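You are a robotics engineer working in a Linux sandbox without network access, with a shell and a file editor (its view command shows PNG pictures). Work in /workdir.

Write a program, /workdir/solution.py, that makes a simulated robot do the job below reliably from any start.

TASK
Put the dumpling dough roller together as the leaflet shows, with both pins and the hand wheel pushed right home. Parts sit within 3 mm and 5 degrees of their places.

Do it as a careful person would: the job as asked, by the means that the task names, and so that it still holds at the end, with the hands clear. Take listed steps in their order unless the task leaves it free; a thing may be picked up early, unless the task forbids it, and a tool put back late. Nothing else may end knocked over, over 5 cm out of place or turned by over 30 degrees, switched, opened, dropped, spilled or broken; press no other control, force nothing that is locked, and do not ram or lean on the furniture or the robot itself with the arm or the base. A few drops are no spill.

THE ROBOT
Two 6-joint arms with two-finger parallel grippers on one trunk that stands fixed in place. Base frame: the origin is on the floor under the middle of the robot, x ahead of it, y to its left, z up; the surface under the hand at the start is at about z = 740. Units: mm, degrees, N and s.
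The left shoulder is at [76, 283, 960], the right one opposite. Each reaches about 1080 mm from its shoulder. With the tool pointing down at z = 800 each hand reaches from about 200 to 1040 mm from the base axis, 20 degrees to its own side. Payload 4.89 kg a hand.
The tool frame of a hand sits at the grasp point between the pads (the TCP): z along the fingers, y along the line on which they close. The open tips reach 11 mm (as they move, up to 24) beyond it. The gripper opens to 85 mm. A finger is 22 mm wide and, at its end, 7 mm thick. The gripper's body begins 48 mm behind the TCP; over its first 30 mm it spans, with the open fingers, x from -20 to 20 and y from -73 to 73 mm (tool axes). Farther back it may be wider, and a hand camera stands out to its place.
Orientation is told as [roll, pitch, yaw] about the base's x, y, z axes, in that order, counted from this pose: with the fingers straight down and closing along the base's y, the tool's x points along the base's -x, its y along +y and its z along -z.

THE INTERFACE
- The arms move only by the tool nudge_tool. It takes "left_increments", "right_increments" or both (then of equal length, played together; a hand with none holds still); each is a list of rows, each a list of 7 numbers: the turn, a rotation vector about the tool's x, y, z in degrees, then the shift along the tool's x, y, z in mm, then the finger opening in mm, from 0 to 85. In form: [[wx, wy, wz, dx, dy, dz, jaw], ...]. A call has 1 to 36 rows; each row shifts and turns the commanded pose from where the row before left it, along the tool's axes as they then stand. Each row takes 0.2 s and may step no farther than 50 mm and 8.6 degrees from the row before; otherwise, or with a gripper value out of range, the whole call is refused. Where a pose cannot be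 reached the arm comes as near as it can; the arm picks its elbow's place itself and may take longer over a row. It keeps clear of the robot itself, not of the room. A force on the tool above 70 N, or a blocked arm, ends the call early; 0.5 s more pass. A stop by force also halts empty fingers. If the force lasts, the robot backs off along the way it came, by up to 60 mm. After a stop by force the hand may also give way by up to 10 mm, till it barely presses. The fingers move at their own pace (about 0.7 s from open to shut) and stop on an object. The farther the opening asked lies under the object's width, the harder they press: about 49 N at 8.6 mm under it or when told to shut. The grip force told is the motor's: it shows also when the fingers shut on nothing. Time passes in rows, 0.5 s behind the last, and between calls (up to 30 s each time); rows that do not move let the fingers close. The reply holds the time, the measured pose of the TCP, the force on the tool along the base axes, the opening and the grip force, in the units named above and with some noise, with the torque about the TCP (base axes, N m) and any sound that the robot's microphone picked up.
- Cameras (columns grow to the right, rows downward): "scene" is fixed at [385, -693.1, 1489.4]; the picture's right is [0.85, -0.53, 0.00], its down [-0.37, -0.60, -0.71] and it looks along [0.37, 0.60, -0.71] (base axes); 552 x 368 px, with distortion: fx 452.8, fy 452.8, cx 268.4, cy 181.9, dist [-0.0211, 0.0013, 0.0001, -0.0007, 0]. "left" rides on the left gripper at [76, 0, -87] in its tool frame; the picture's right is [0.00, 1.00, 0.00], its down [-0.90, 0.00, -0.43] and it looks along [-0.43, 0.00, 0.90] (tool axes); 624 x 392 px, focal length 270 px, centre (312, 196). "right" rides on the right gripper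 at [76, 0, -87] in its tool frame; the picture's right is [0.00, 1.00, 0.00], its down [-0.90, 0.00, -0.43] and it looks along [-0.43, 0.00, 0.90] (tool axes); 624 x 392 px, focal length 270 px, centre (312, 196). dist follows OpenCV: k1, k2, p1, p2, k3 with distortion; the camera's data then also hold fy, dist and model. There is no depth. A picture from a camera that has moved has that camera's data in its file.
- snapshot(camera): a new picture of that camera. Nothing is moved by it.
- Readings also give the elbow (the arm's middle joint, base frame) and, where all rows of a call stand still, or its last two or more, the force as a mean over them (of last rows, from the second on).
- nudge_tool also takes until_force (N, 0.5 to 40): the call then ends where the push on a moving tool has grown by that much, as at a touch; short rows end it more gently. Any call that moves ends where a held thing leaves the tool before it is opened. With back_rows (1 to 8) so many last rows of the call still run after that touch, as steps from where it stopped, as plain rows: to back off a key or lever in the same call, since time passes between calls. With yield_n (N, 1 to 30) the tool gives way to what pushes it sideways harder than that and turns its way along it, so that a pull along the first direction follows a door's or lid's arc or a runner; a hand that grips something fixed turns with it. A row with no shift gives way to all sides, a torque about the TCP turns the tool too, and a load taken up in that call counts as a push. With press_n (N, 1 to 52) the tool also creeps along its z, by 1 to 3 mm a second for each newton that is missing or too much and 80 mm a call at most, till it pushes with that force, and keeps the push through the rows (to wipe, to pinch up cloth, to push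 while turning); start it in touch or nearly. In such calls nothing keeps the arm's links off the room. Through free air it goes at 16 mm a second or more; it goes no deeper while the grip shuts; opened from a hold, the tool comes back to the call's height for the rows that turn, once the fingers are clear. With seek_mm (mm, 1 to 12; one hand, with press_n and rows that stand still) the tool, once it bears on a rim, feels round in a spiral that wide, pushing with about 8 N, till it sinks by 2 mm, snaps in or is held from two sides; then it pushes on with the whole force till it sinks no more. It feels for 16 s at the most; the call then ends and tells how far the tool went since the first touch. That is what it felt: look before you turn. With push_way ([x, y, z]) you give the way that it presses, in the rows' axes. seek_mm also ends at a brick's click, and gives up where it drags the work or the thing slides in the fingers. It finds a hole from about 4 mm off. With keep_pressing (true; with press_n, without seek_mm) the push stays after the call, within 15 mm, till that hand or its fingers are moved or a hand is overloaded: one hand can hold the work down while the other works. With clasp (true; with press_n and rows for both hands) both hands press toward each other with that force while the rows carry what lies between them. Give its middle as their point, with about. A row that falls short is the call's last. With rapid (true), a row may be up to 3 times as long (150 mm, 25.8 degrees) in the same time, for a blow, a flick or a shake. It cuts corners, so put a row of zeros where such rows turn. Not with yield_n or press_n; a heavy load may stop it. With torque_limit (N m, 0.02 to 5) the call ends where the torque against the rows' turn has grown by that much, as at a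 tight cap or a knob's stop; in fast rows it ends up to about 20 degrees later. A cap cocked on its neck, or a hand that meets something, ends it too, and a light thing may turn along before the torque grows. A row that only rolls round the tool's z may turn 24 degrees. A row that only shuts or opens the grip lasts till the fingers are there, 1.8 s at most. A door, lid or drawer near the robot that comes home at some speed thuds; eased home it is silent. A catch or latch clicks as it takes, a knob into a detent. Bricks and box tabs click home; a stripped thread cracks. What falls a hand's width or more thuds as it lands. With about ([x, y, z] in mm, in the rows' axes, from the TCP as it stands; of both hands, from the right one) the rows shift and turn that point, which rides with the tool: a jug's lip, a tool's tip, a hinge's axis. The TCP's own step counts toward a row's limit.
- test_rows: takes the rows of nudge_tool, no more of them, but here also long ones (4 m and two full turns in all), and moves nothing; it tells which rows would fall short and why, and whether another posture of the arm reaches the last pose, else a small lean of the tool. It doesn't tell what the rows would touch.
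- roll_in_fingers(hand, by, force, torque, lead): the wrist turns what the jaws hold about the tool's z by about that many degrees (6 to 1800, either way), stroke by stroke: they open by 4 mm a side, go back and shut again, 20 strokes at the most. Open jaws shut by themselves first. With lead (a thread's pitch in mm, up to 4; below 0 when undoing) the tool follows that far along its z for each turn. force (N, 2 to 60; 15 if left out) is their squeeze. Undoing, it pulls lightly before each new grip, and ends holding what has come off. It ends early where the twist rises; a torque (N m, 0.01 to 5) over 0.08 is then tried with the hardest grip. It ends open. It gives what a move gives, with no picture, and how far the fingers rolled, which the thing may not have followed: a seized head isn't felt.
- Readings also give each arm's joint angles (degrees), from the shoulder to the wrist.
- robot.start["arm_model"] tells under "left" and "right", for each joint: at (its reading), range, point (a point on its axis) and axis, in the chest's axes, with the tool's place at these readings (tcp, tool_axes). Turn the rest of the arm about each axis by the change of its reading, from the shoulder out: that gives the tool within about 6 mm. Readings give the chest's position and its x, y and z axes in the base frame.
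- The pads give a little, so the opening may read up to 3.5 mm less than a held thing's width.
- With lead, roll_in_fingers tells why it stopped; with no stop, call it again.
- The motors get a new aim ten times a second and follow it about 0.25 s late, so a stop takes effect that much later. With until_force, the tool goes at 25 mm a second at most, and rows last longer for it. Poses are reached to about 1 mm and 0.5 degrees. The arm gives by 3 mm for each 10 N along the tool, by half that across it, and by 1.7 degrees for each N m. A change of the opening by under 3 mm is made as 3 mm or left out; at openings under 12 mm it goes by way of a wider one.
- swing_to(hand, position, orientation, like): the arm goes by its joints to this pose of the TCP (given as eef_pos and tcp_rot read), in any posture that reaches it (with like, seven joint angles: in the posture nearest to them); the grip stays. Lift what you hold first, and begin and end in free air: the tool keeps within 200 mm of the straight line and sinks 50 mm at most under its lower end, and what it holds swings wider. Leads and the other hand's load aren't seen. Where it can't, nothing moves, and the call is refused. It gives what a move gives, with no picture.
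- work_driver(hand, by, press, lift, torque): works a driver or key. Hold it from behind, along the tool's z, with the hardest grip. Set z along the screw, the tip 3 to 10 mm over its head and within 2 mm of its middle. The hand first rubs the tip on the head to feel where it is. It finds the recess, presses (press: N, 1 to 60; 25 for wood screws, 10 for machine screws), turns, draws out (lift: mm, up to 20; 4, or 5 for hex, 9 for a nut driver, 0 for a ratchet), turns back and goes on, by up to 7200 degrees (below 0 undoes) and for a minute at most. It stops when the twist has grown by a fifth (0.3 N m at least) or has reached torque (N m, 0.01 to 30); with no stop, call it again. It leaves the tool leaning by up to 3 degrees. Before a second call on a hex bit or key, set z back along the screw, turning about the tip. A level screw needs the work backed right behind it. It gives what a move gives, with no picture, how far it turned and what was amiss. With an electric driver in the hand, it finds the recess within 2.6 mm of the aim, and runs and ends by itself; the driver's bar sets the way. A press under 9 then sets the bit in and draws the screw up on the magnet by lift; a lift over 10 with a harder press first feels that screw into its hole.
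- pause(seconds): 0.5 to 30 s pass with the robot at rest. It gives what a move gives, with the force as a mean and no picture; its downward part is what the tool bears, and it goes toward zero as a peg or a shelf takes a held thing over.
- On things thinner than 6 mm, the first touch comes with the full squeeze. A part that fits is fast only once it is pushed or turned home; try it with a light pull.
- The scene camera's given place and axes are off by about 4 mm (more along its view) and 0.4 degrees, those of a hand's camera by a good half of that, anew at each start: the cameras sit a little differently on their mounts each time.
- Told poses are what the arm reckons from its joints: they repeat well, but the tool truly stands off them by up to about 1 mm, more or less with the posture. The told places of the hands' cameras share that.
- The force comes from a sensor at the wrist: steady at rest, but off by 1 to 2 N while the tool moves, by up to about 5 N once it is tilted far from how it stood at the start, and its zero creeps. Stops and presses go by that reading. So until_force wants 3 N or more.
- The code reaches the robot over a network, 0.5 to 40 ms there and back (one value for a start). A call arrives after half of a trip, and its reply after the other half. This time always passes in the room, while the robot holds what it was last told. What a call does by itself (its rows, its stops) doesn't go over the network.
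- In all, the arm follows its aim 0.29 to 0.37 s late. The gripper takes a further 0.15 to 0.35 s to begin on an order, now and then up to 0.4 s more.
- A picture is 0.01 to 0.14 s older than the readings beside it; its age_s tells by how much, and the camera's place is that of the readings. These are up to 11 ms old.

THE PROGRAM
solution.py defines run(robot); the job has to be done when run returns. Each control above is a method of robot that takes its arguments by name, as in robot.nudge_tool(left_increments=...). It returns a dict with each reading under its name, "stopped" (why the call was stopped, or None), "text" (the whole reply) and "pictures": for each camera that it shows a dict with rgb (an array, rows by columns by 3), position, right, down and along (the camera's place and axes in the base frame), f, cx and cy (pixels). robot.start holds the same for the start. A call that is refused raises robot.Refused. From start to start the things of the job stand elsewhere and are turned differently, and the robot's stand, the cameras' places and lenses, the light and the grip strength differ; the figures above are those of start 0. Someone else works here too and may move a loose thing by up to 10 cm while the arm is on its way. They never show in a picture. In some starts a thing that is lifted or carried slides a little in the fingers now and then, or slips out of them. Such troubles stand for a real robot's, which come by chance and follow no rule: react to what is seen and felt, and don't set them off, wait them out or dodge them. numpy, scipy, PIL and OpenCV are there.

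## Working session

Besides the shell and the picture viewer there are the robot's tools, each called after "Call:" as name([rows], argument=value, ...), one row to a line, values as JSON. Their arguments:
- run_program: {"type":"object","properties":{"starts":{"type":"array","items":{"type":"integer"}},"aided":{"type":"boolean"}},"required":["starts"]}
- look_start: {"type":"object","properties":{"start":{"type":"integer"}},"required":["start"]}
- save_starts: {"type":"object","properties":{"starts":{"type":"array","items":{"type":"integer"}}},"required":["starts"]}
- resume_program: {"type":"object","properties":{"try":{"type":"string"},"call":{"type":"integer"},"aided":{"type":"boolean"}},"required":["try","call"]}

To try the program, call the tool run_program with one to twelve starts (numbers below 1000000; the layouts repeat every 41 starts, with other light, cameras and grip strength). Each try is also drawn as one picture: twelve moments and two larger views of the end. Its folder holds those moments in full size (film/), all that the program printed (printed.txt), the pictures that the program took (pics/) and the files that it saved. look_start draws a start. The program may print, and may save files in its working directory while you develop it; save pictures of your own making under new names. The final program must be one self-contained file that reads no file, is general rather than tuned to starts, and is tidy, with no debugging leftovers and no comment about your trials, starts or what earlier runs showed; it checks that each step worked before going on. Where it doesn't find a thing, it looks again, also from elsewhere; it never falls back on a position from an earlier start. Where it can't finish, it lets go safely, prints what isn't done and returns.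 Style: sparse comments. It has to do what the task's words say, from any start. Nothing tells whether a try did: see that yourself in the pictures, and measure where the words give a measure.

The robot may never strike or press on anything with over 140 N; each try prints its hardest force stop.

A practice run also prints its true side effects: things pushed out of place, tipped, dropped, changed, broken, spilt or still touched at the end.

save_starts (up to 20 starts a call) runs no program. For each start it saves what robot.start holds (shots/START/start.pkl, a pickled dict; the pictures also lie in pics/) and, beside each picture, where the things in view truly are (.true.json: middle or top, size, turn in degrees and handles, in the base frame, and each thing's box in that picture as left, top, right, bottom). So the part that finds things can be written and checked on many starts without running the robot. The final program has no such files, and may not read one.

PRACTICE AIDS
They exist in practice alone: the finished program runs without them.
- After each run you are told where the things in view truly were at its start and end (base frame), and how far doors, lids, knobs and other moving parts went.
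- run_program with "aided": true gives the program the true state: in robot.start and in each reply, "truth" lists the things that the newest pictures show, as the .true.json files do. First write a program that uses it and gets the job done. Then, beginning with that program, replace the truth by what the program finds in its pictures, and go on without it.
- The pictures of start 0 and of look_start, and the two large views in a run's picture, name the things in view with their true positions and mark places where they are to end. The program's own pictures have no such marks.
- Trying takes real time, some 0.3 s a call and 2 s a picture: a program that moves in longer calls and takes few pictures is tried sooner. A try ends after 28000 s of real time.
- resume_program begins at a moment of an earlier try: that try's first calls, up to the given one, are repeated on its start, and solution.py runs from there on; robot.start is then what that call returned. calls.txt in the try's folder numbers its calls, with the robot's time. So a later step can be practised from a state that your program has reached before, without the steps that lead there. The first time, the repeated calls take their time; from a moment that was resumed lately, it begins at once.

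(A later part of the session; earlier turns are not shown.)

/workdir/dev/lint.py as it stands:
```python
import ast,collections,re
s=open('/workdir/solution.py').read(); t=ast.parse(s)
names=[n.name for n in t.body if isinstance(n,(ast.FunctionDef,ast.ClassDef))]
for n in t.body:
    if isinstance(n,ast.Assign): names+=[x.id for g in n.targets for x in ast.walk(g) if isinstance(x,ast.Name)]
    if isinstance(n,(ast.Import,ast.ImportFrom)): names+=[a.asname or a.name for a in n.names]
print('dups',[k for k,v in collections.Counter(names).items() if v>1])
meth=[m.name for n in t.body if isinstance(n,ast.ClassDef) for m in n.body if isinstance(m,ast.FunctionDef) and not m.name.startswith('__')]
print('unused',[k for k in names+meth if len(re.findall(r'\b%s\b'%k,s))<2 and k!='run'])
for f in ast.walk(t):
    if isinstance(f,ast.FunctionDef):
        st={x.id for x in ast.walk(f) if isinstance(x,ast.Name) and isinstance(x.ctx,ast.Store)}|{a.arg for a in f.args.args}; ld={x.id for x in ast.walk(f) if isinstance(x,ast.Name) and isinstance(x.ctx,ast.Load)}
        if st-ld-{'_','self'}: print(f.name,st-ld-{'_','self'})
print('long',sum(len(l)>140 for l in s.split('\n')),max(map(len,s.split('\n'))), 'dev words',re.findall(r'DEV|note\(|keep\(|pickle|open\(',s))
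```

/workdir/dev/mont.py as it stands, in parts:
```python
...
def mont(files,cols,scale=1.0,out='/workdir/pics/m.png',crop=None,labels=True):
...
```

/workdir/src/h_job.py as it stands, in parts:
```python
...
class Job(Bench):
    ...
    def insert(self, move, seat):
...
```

View /workdir/pics/end598.png

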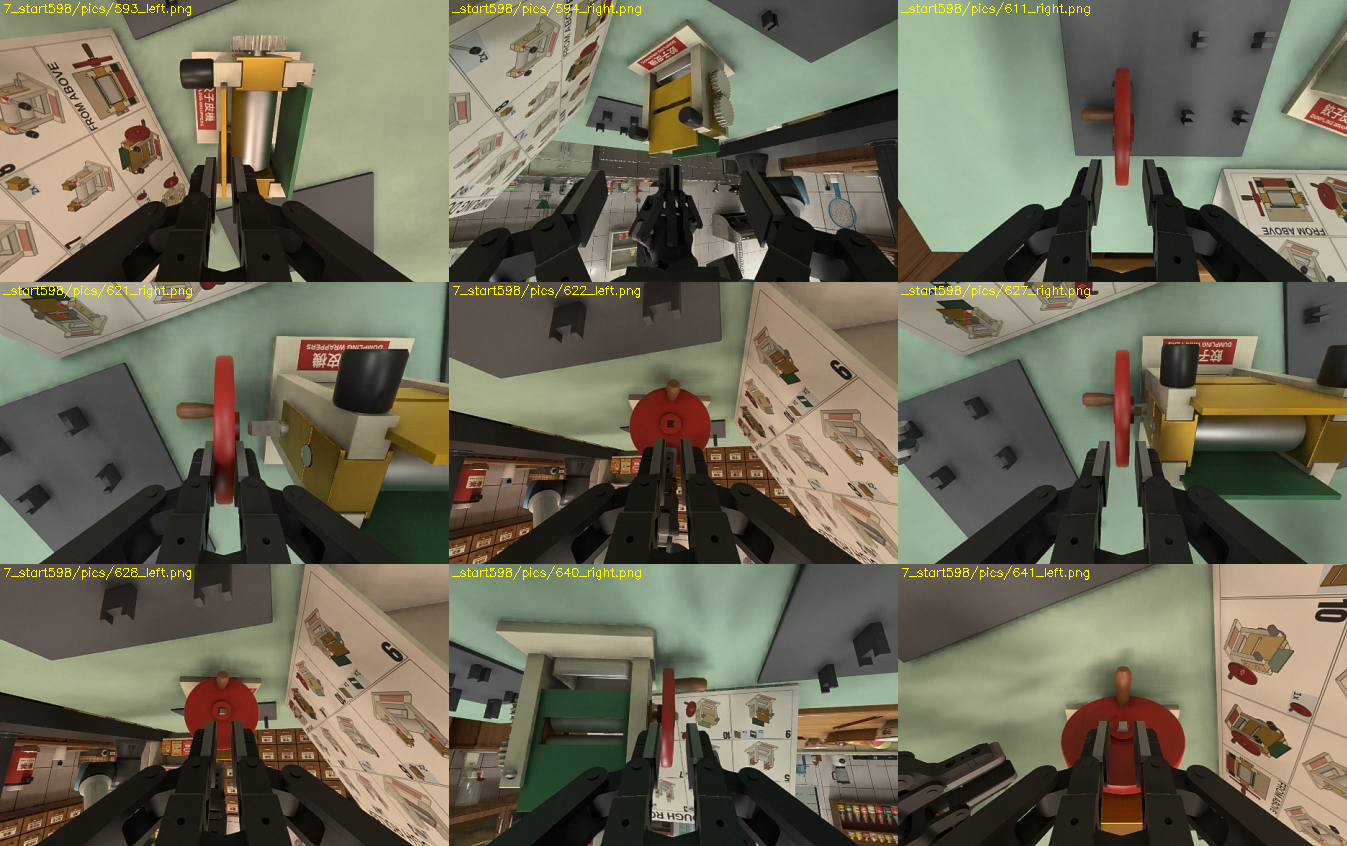

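View /workdir/pics/b1.png

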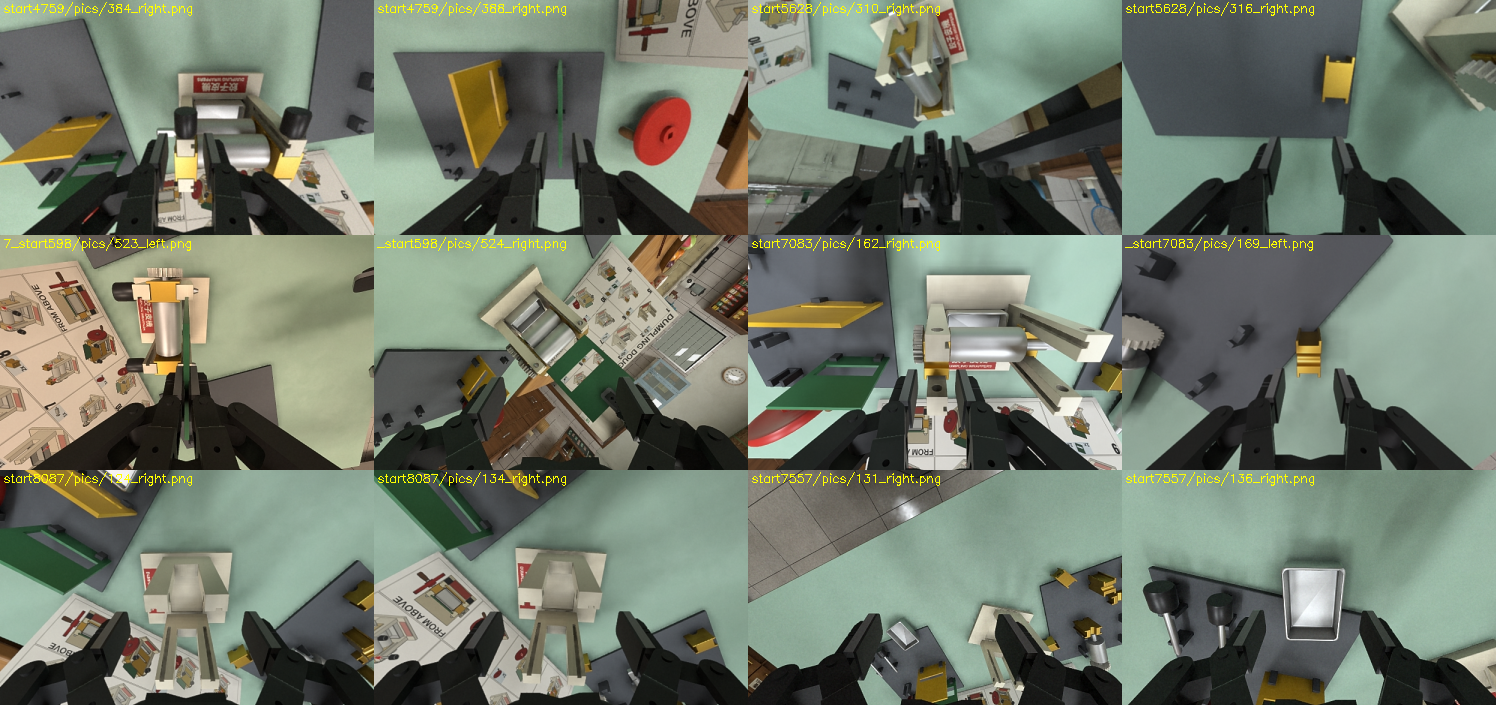

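View /workdir/pics/b2.png

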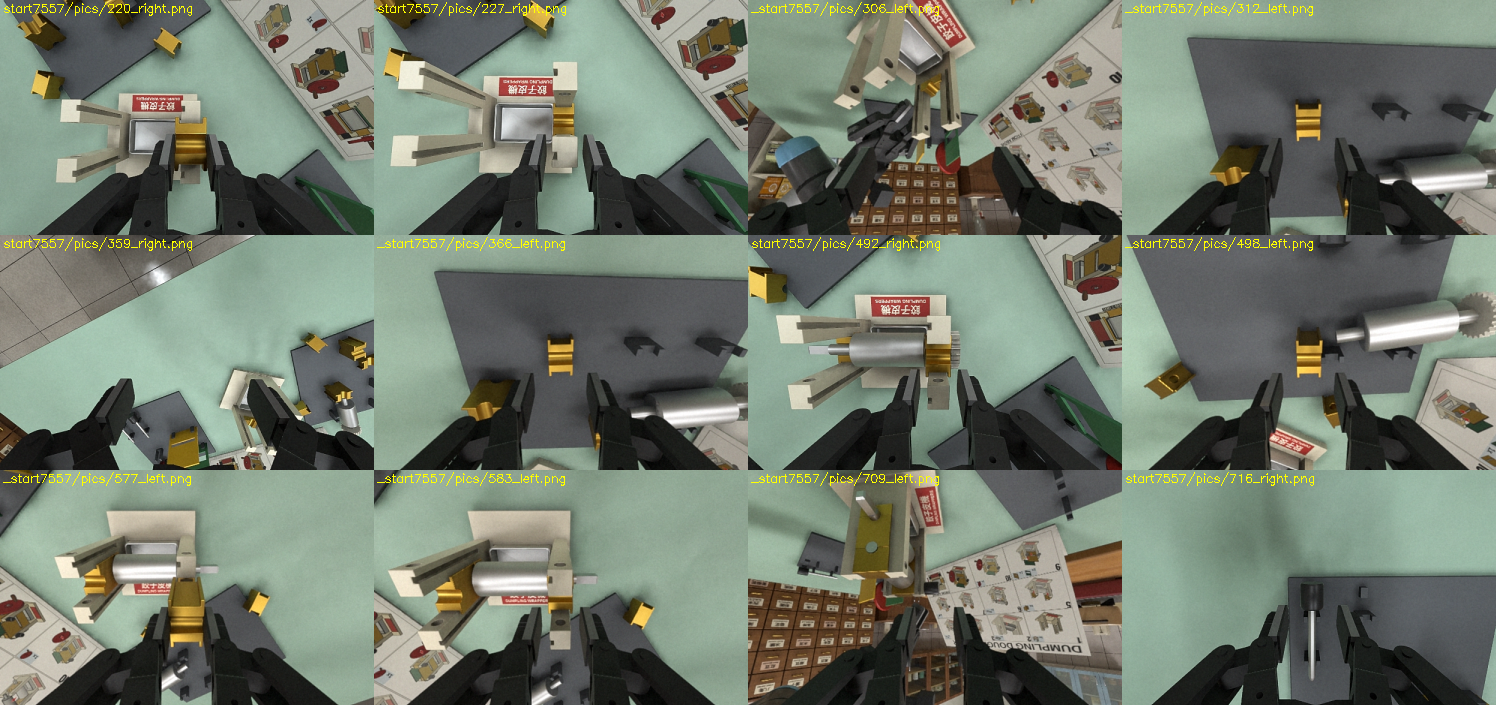

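```bash
cd /workdir; cat > /tmp/after.py <<'E'
import glob,sys
sys.path.insert(0,'/workdir/dev'); from mont import mont
def files(s): return sorted([f for f in glob.glob(f'/workdir/runs/037_start{s}/pics/*.png') if '/000_' not in f],key=lambda f:int(f.split('/')[-1].split('_')[0]))
def tour(s,n,ks):
    F=files(s); i=[j for j,f in enumerate(F) if int(f.split('/')[-1].split('_')[0])==n][0]; return [F[i+k] for k in ks]
mont(tour(4759,401,(3,4,11))+tour(5628,321,(3,4,11))+tour(7083,182,(3,4,11))+tour(598,535,(0,2,4)),3,.75,'/workdir/pics/b1.png')
mont(sum([tour(7557,n,(5,13)) for n in (93,149,233,325,378,510,594,726)],[]),4,.62,'/workdir/pics/b2.png')
E
python3 /tmp/after.py
```

```text
(no output)
```

View /workdir/pics/b1.png

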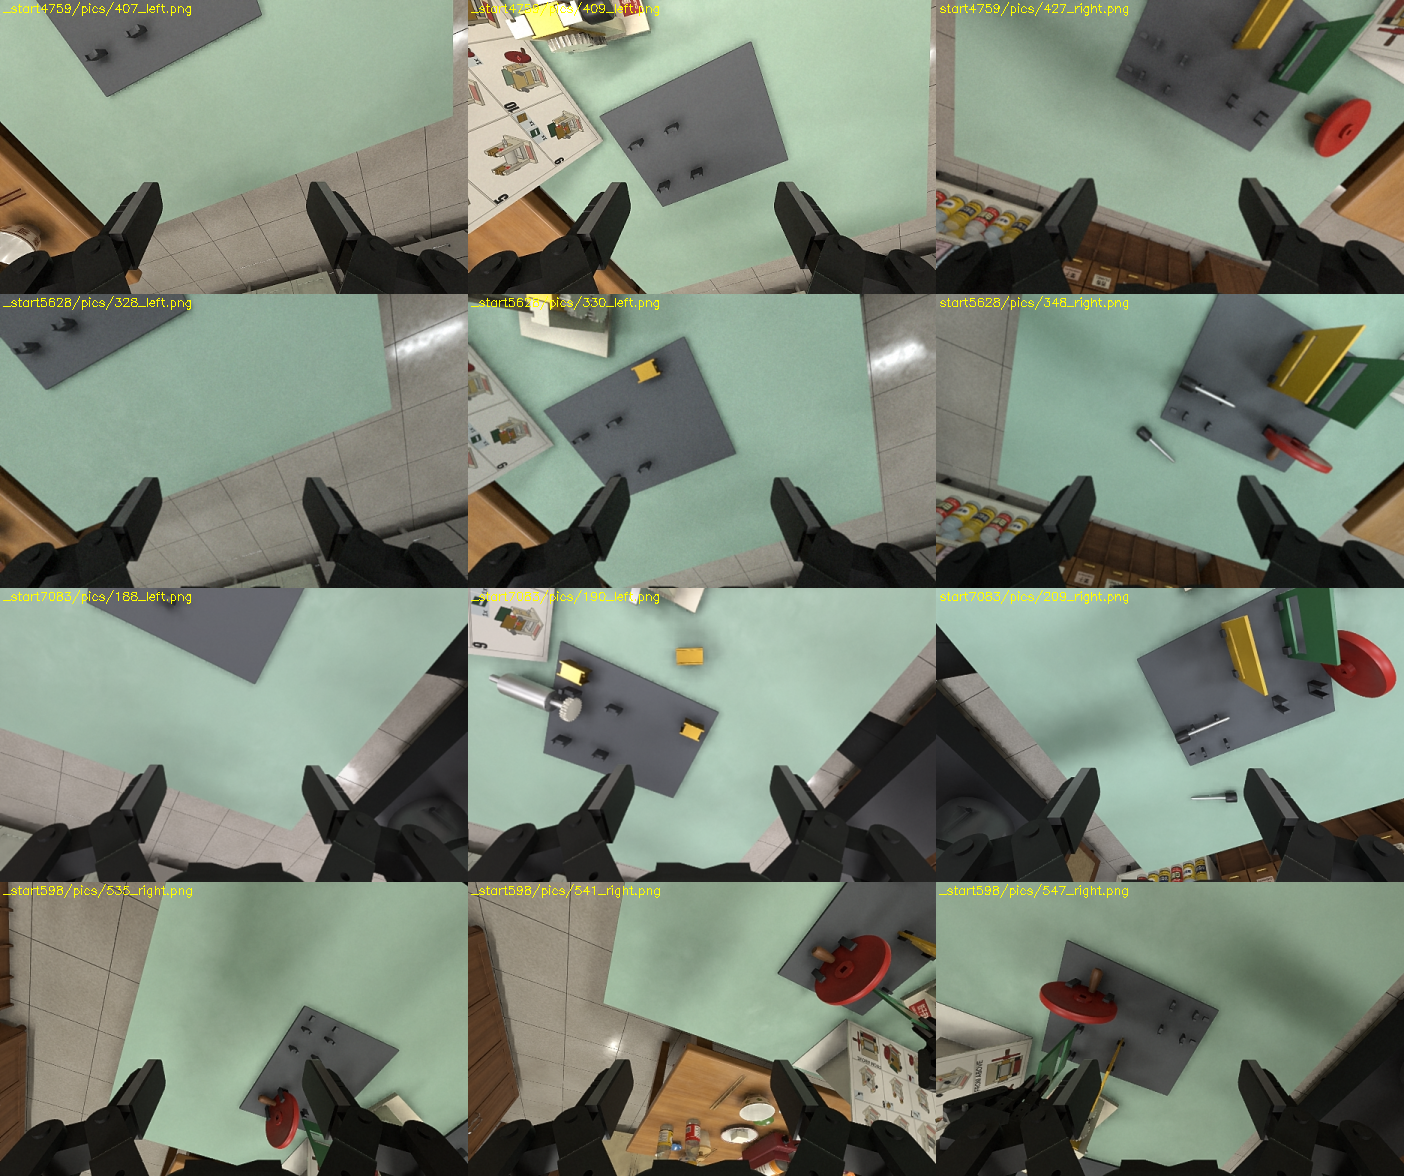

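View /workdir/pics/b2.png

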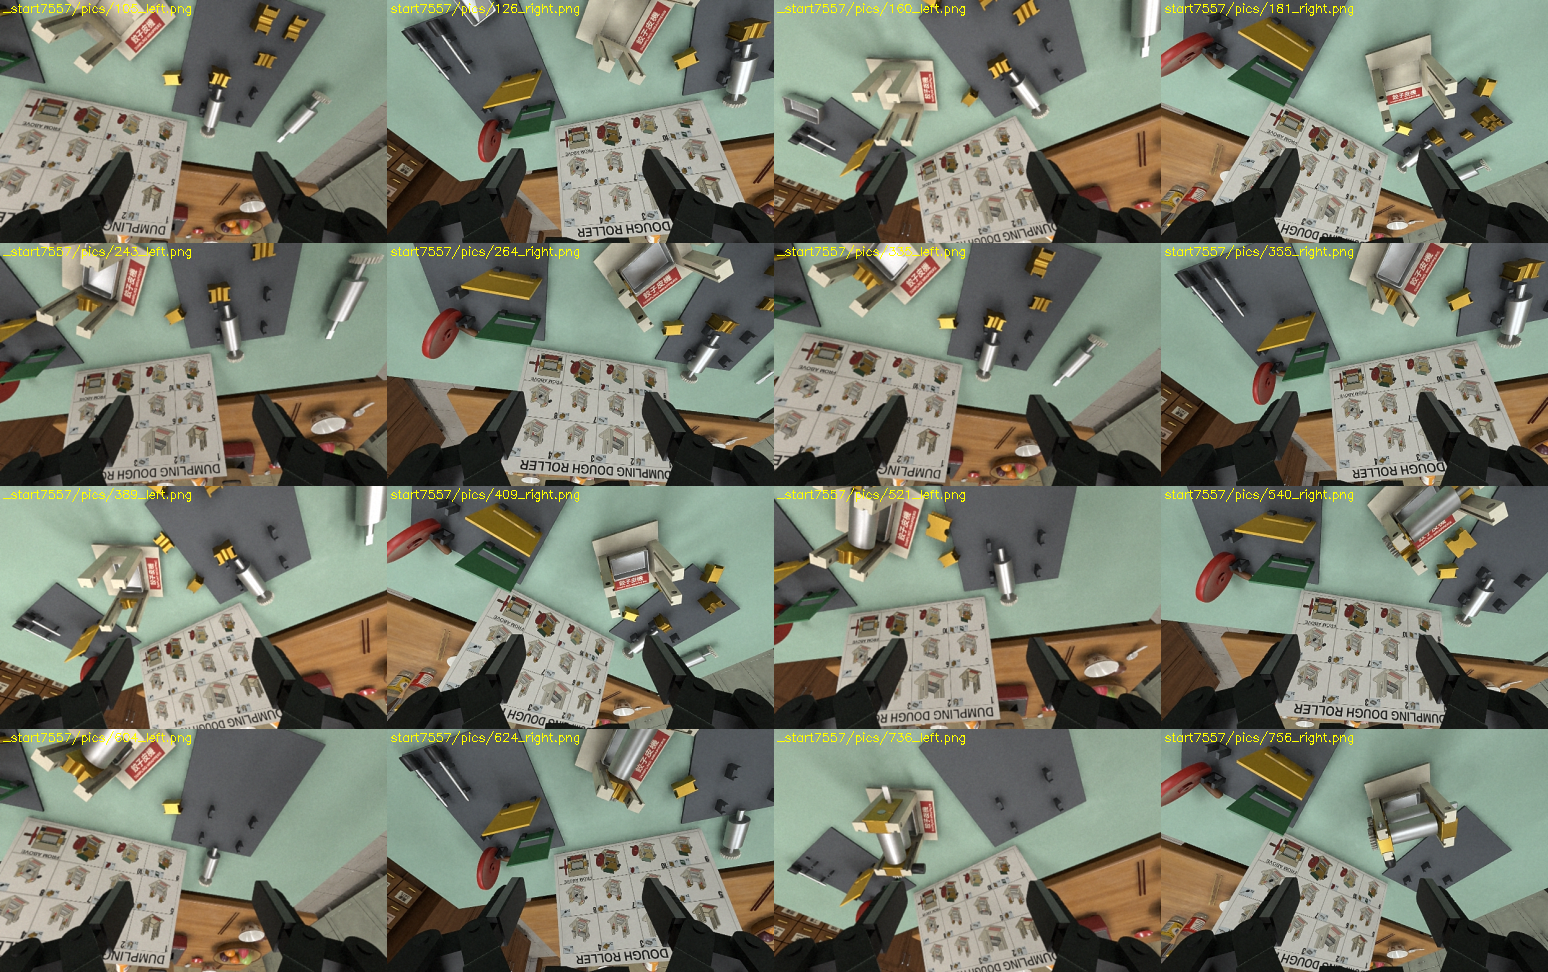

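```bash
cd /workdir; cmp solution.py runs/037_start8087/solution.py && echo "identical to the file that was run"; python3 dev/lint.py; sed -n 1,22p solution.py; grep -nE "open\(|imread|imwrite|pickle|truth|sleep|#DEV|note\(|keep\(" solution.py; grep -nE "^\s*# [^-]" solution.py; grep -n "print(" solution.py
```

```text
identical to the file that was run
dups []
unused []
long 0 140 dev words []
"""Assembles the dumpling dough roller with two arms and their hand cameras."""
import contextlib
import functools
import itertools
from collections import Counter

import cv2
import numpy as np
from scipy import ndimage
from scipy.spatial import ConvexHull
from scipy.spatial.transform import Rotation

X, Y, Z = np.eye(3)
HANDS = ("left", "right")


# ---------------------------------------------------------------- poses

def unit(v):
    return v / np.maximum(np.linalg.norm(v, axis=-1, keepdims=True), 1e-9)


139:        # an edge of one solid is an edge of the union unless a neighbour continues it flush or buries it
193:# Frame axes: x toward the hand wheel, y away from the label, z up.
1113:        # a plate that lies flat is pinched by a strip, with one finger in the window
1861:                    # the hand has little room between the posts, so it keeps its planned lean
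1949:            # the wheel takes its roller along, so it is pushed hardly farther than its place
2108:            print(f"Stopped: {trouble}.")
2110:    print(f"Not in place: {', '.join(undone)}." if undone else "The dough roller is assembled.")
```

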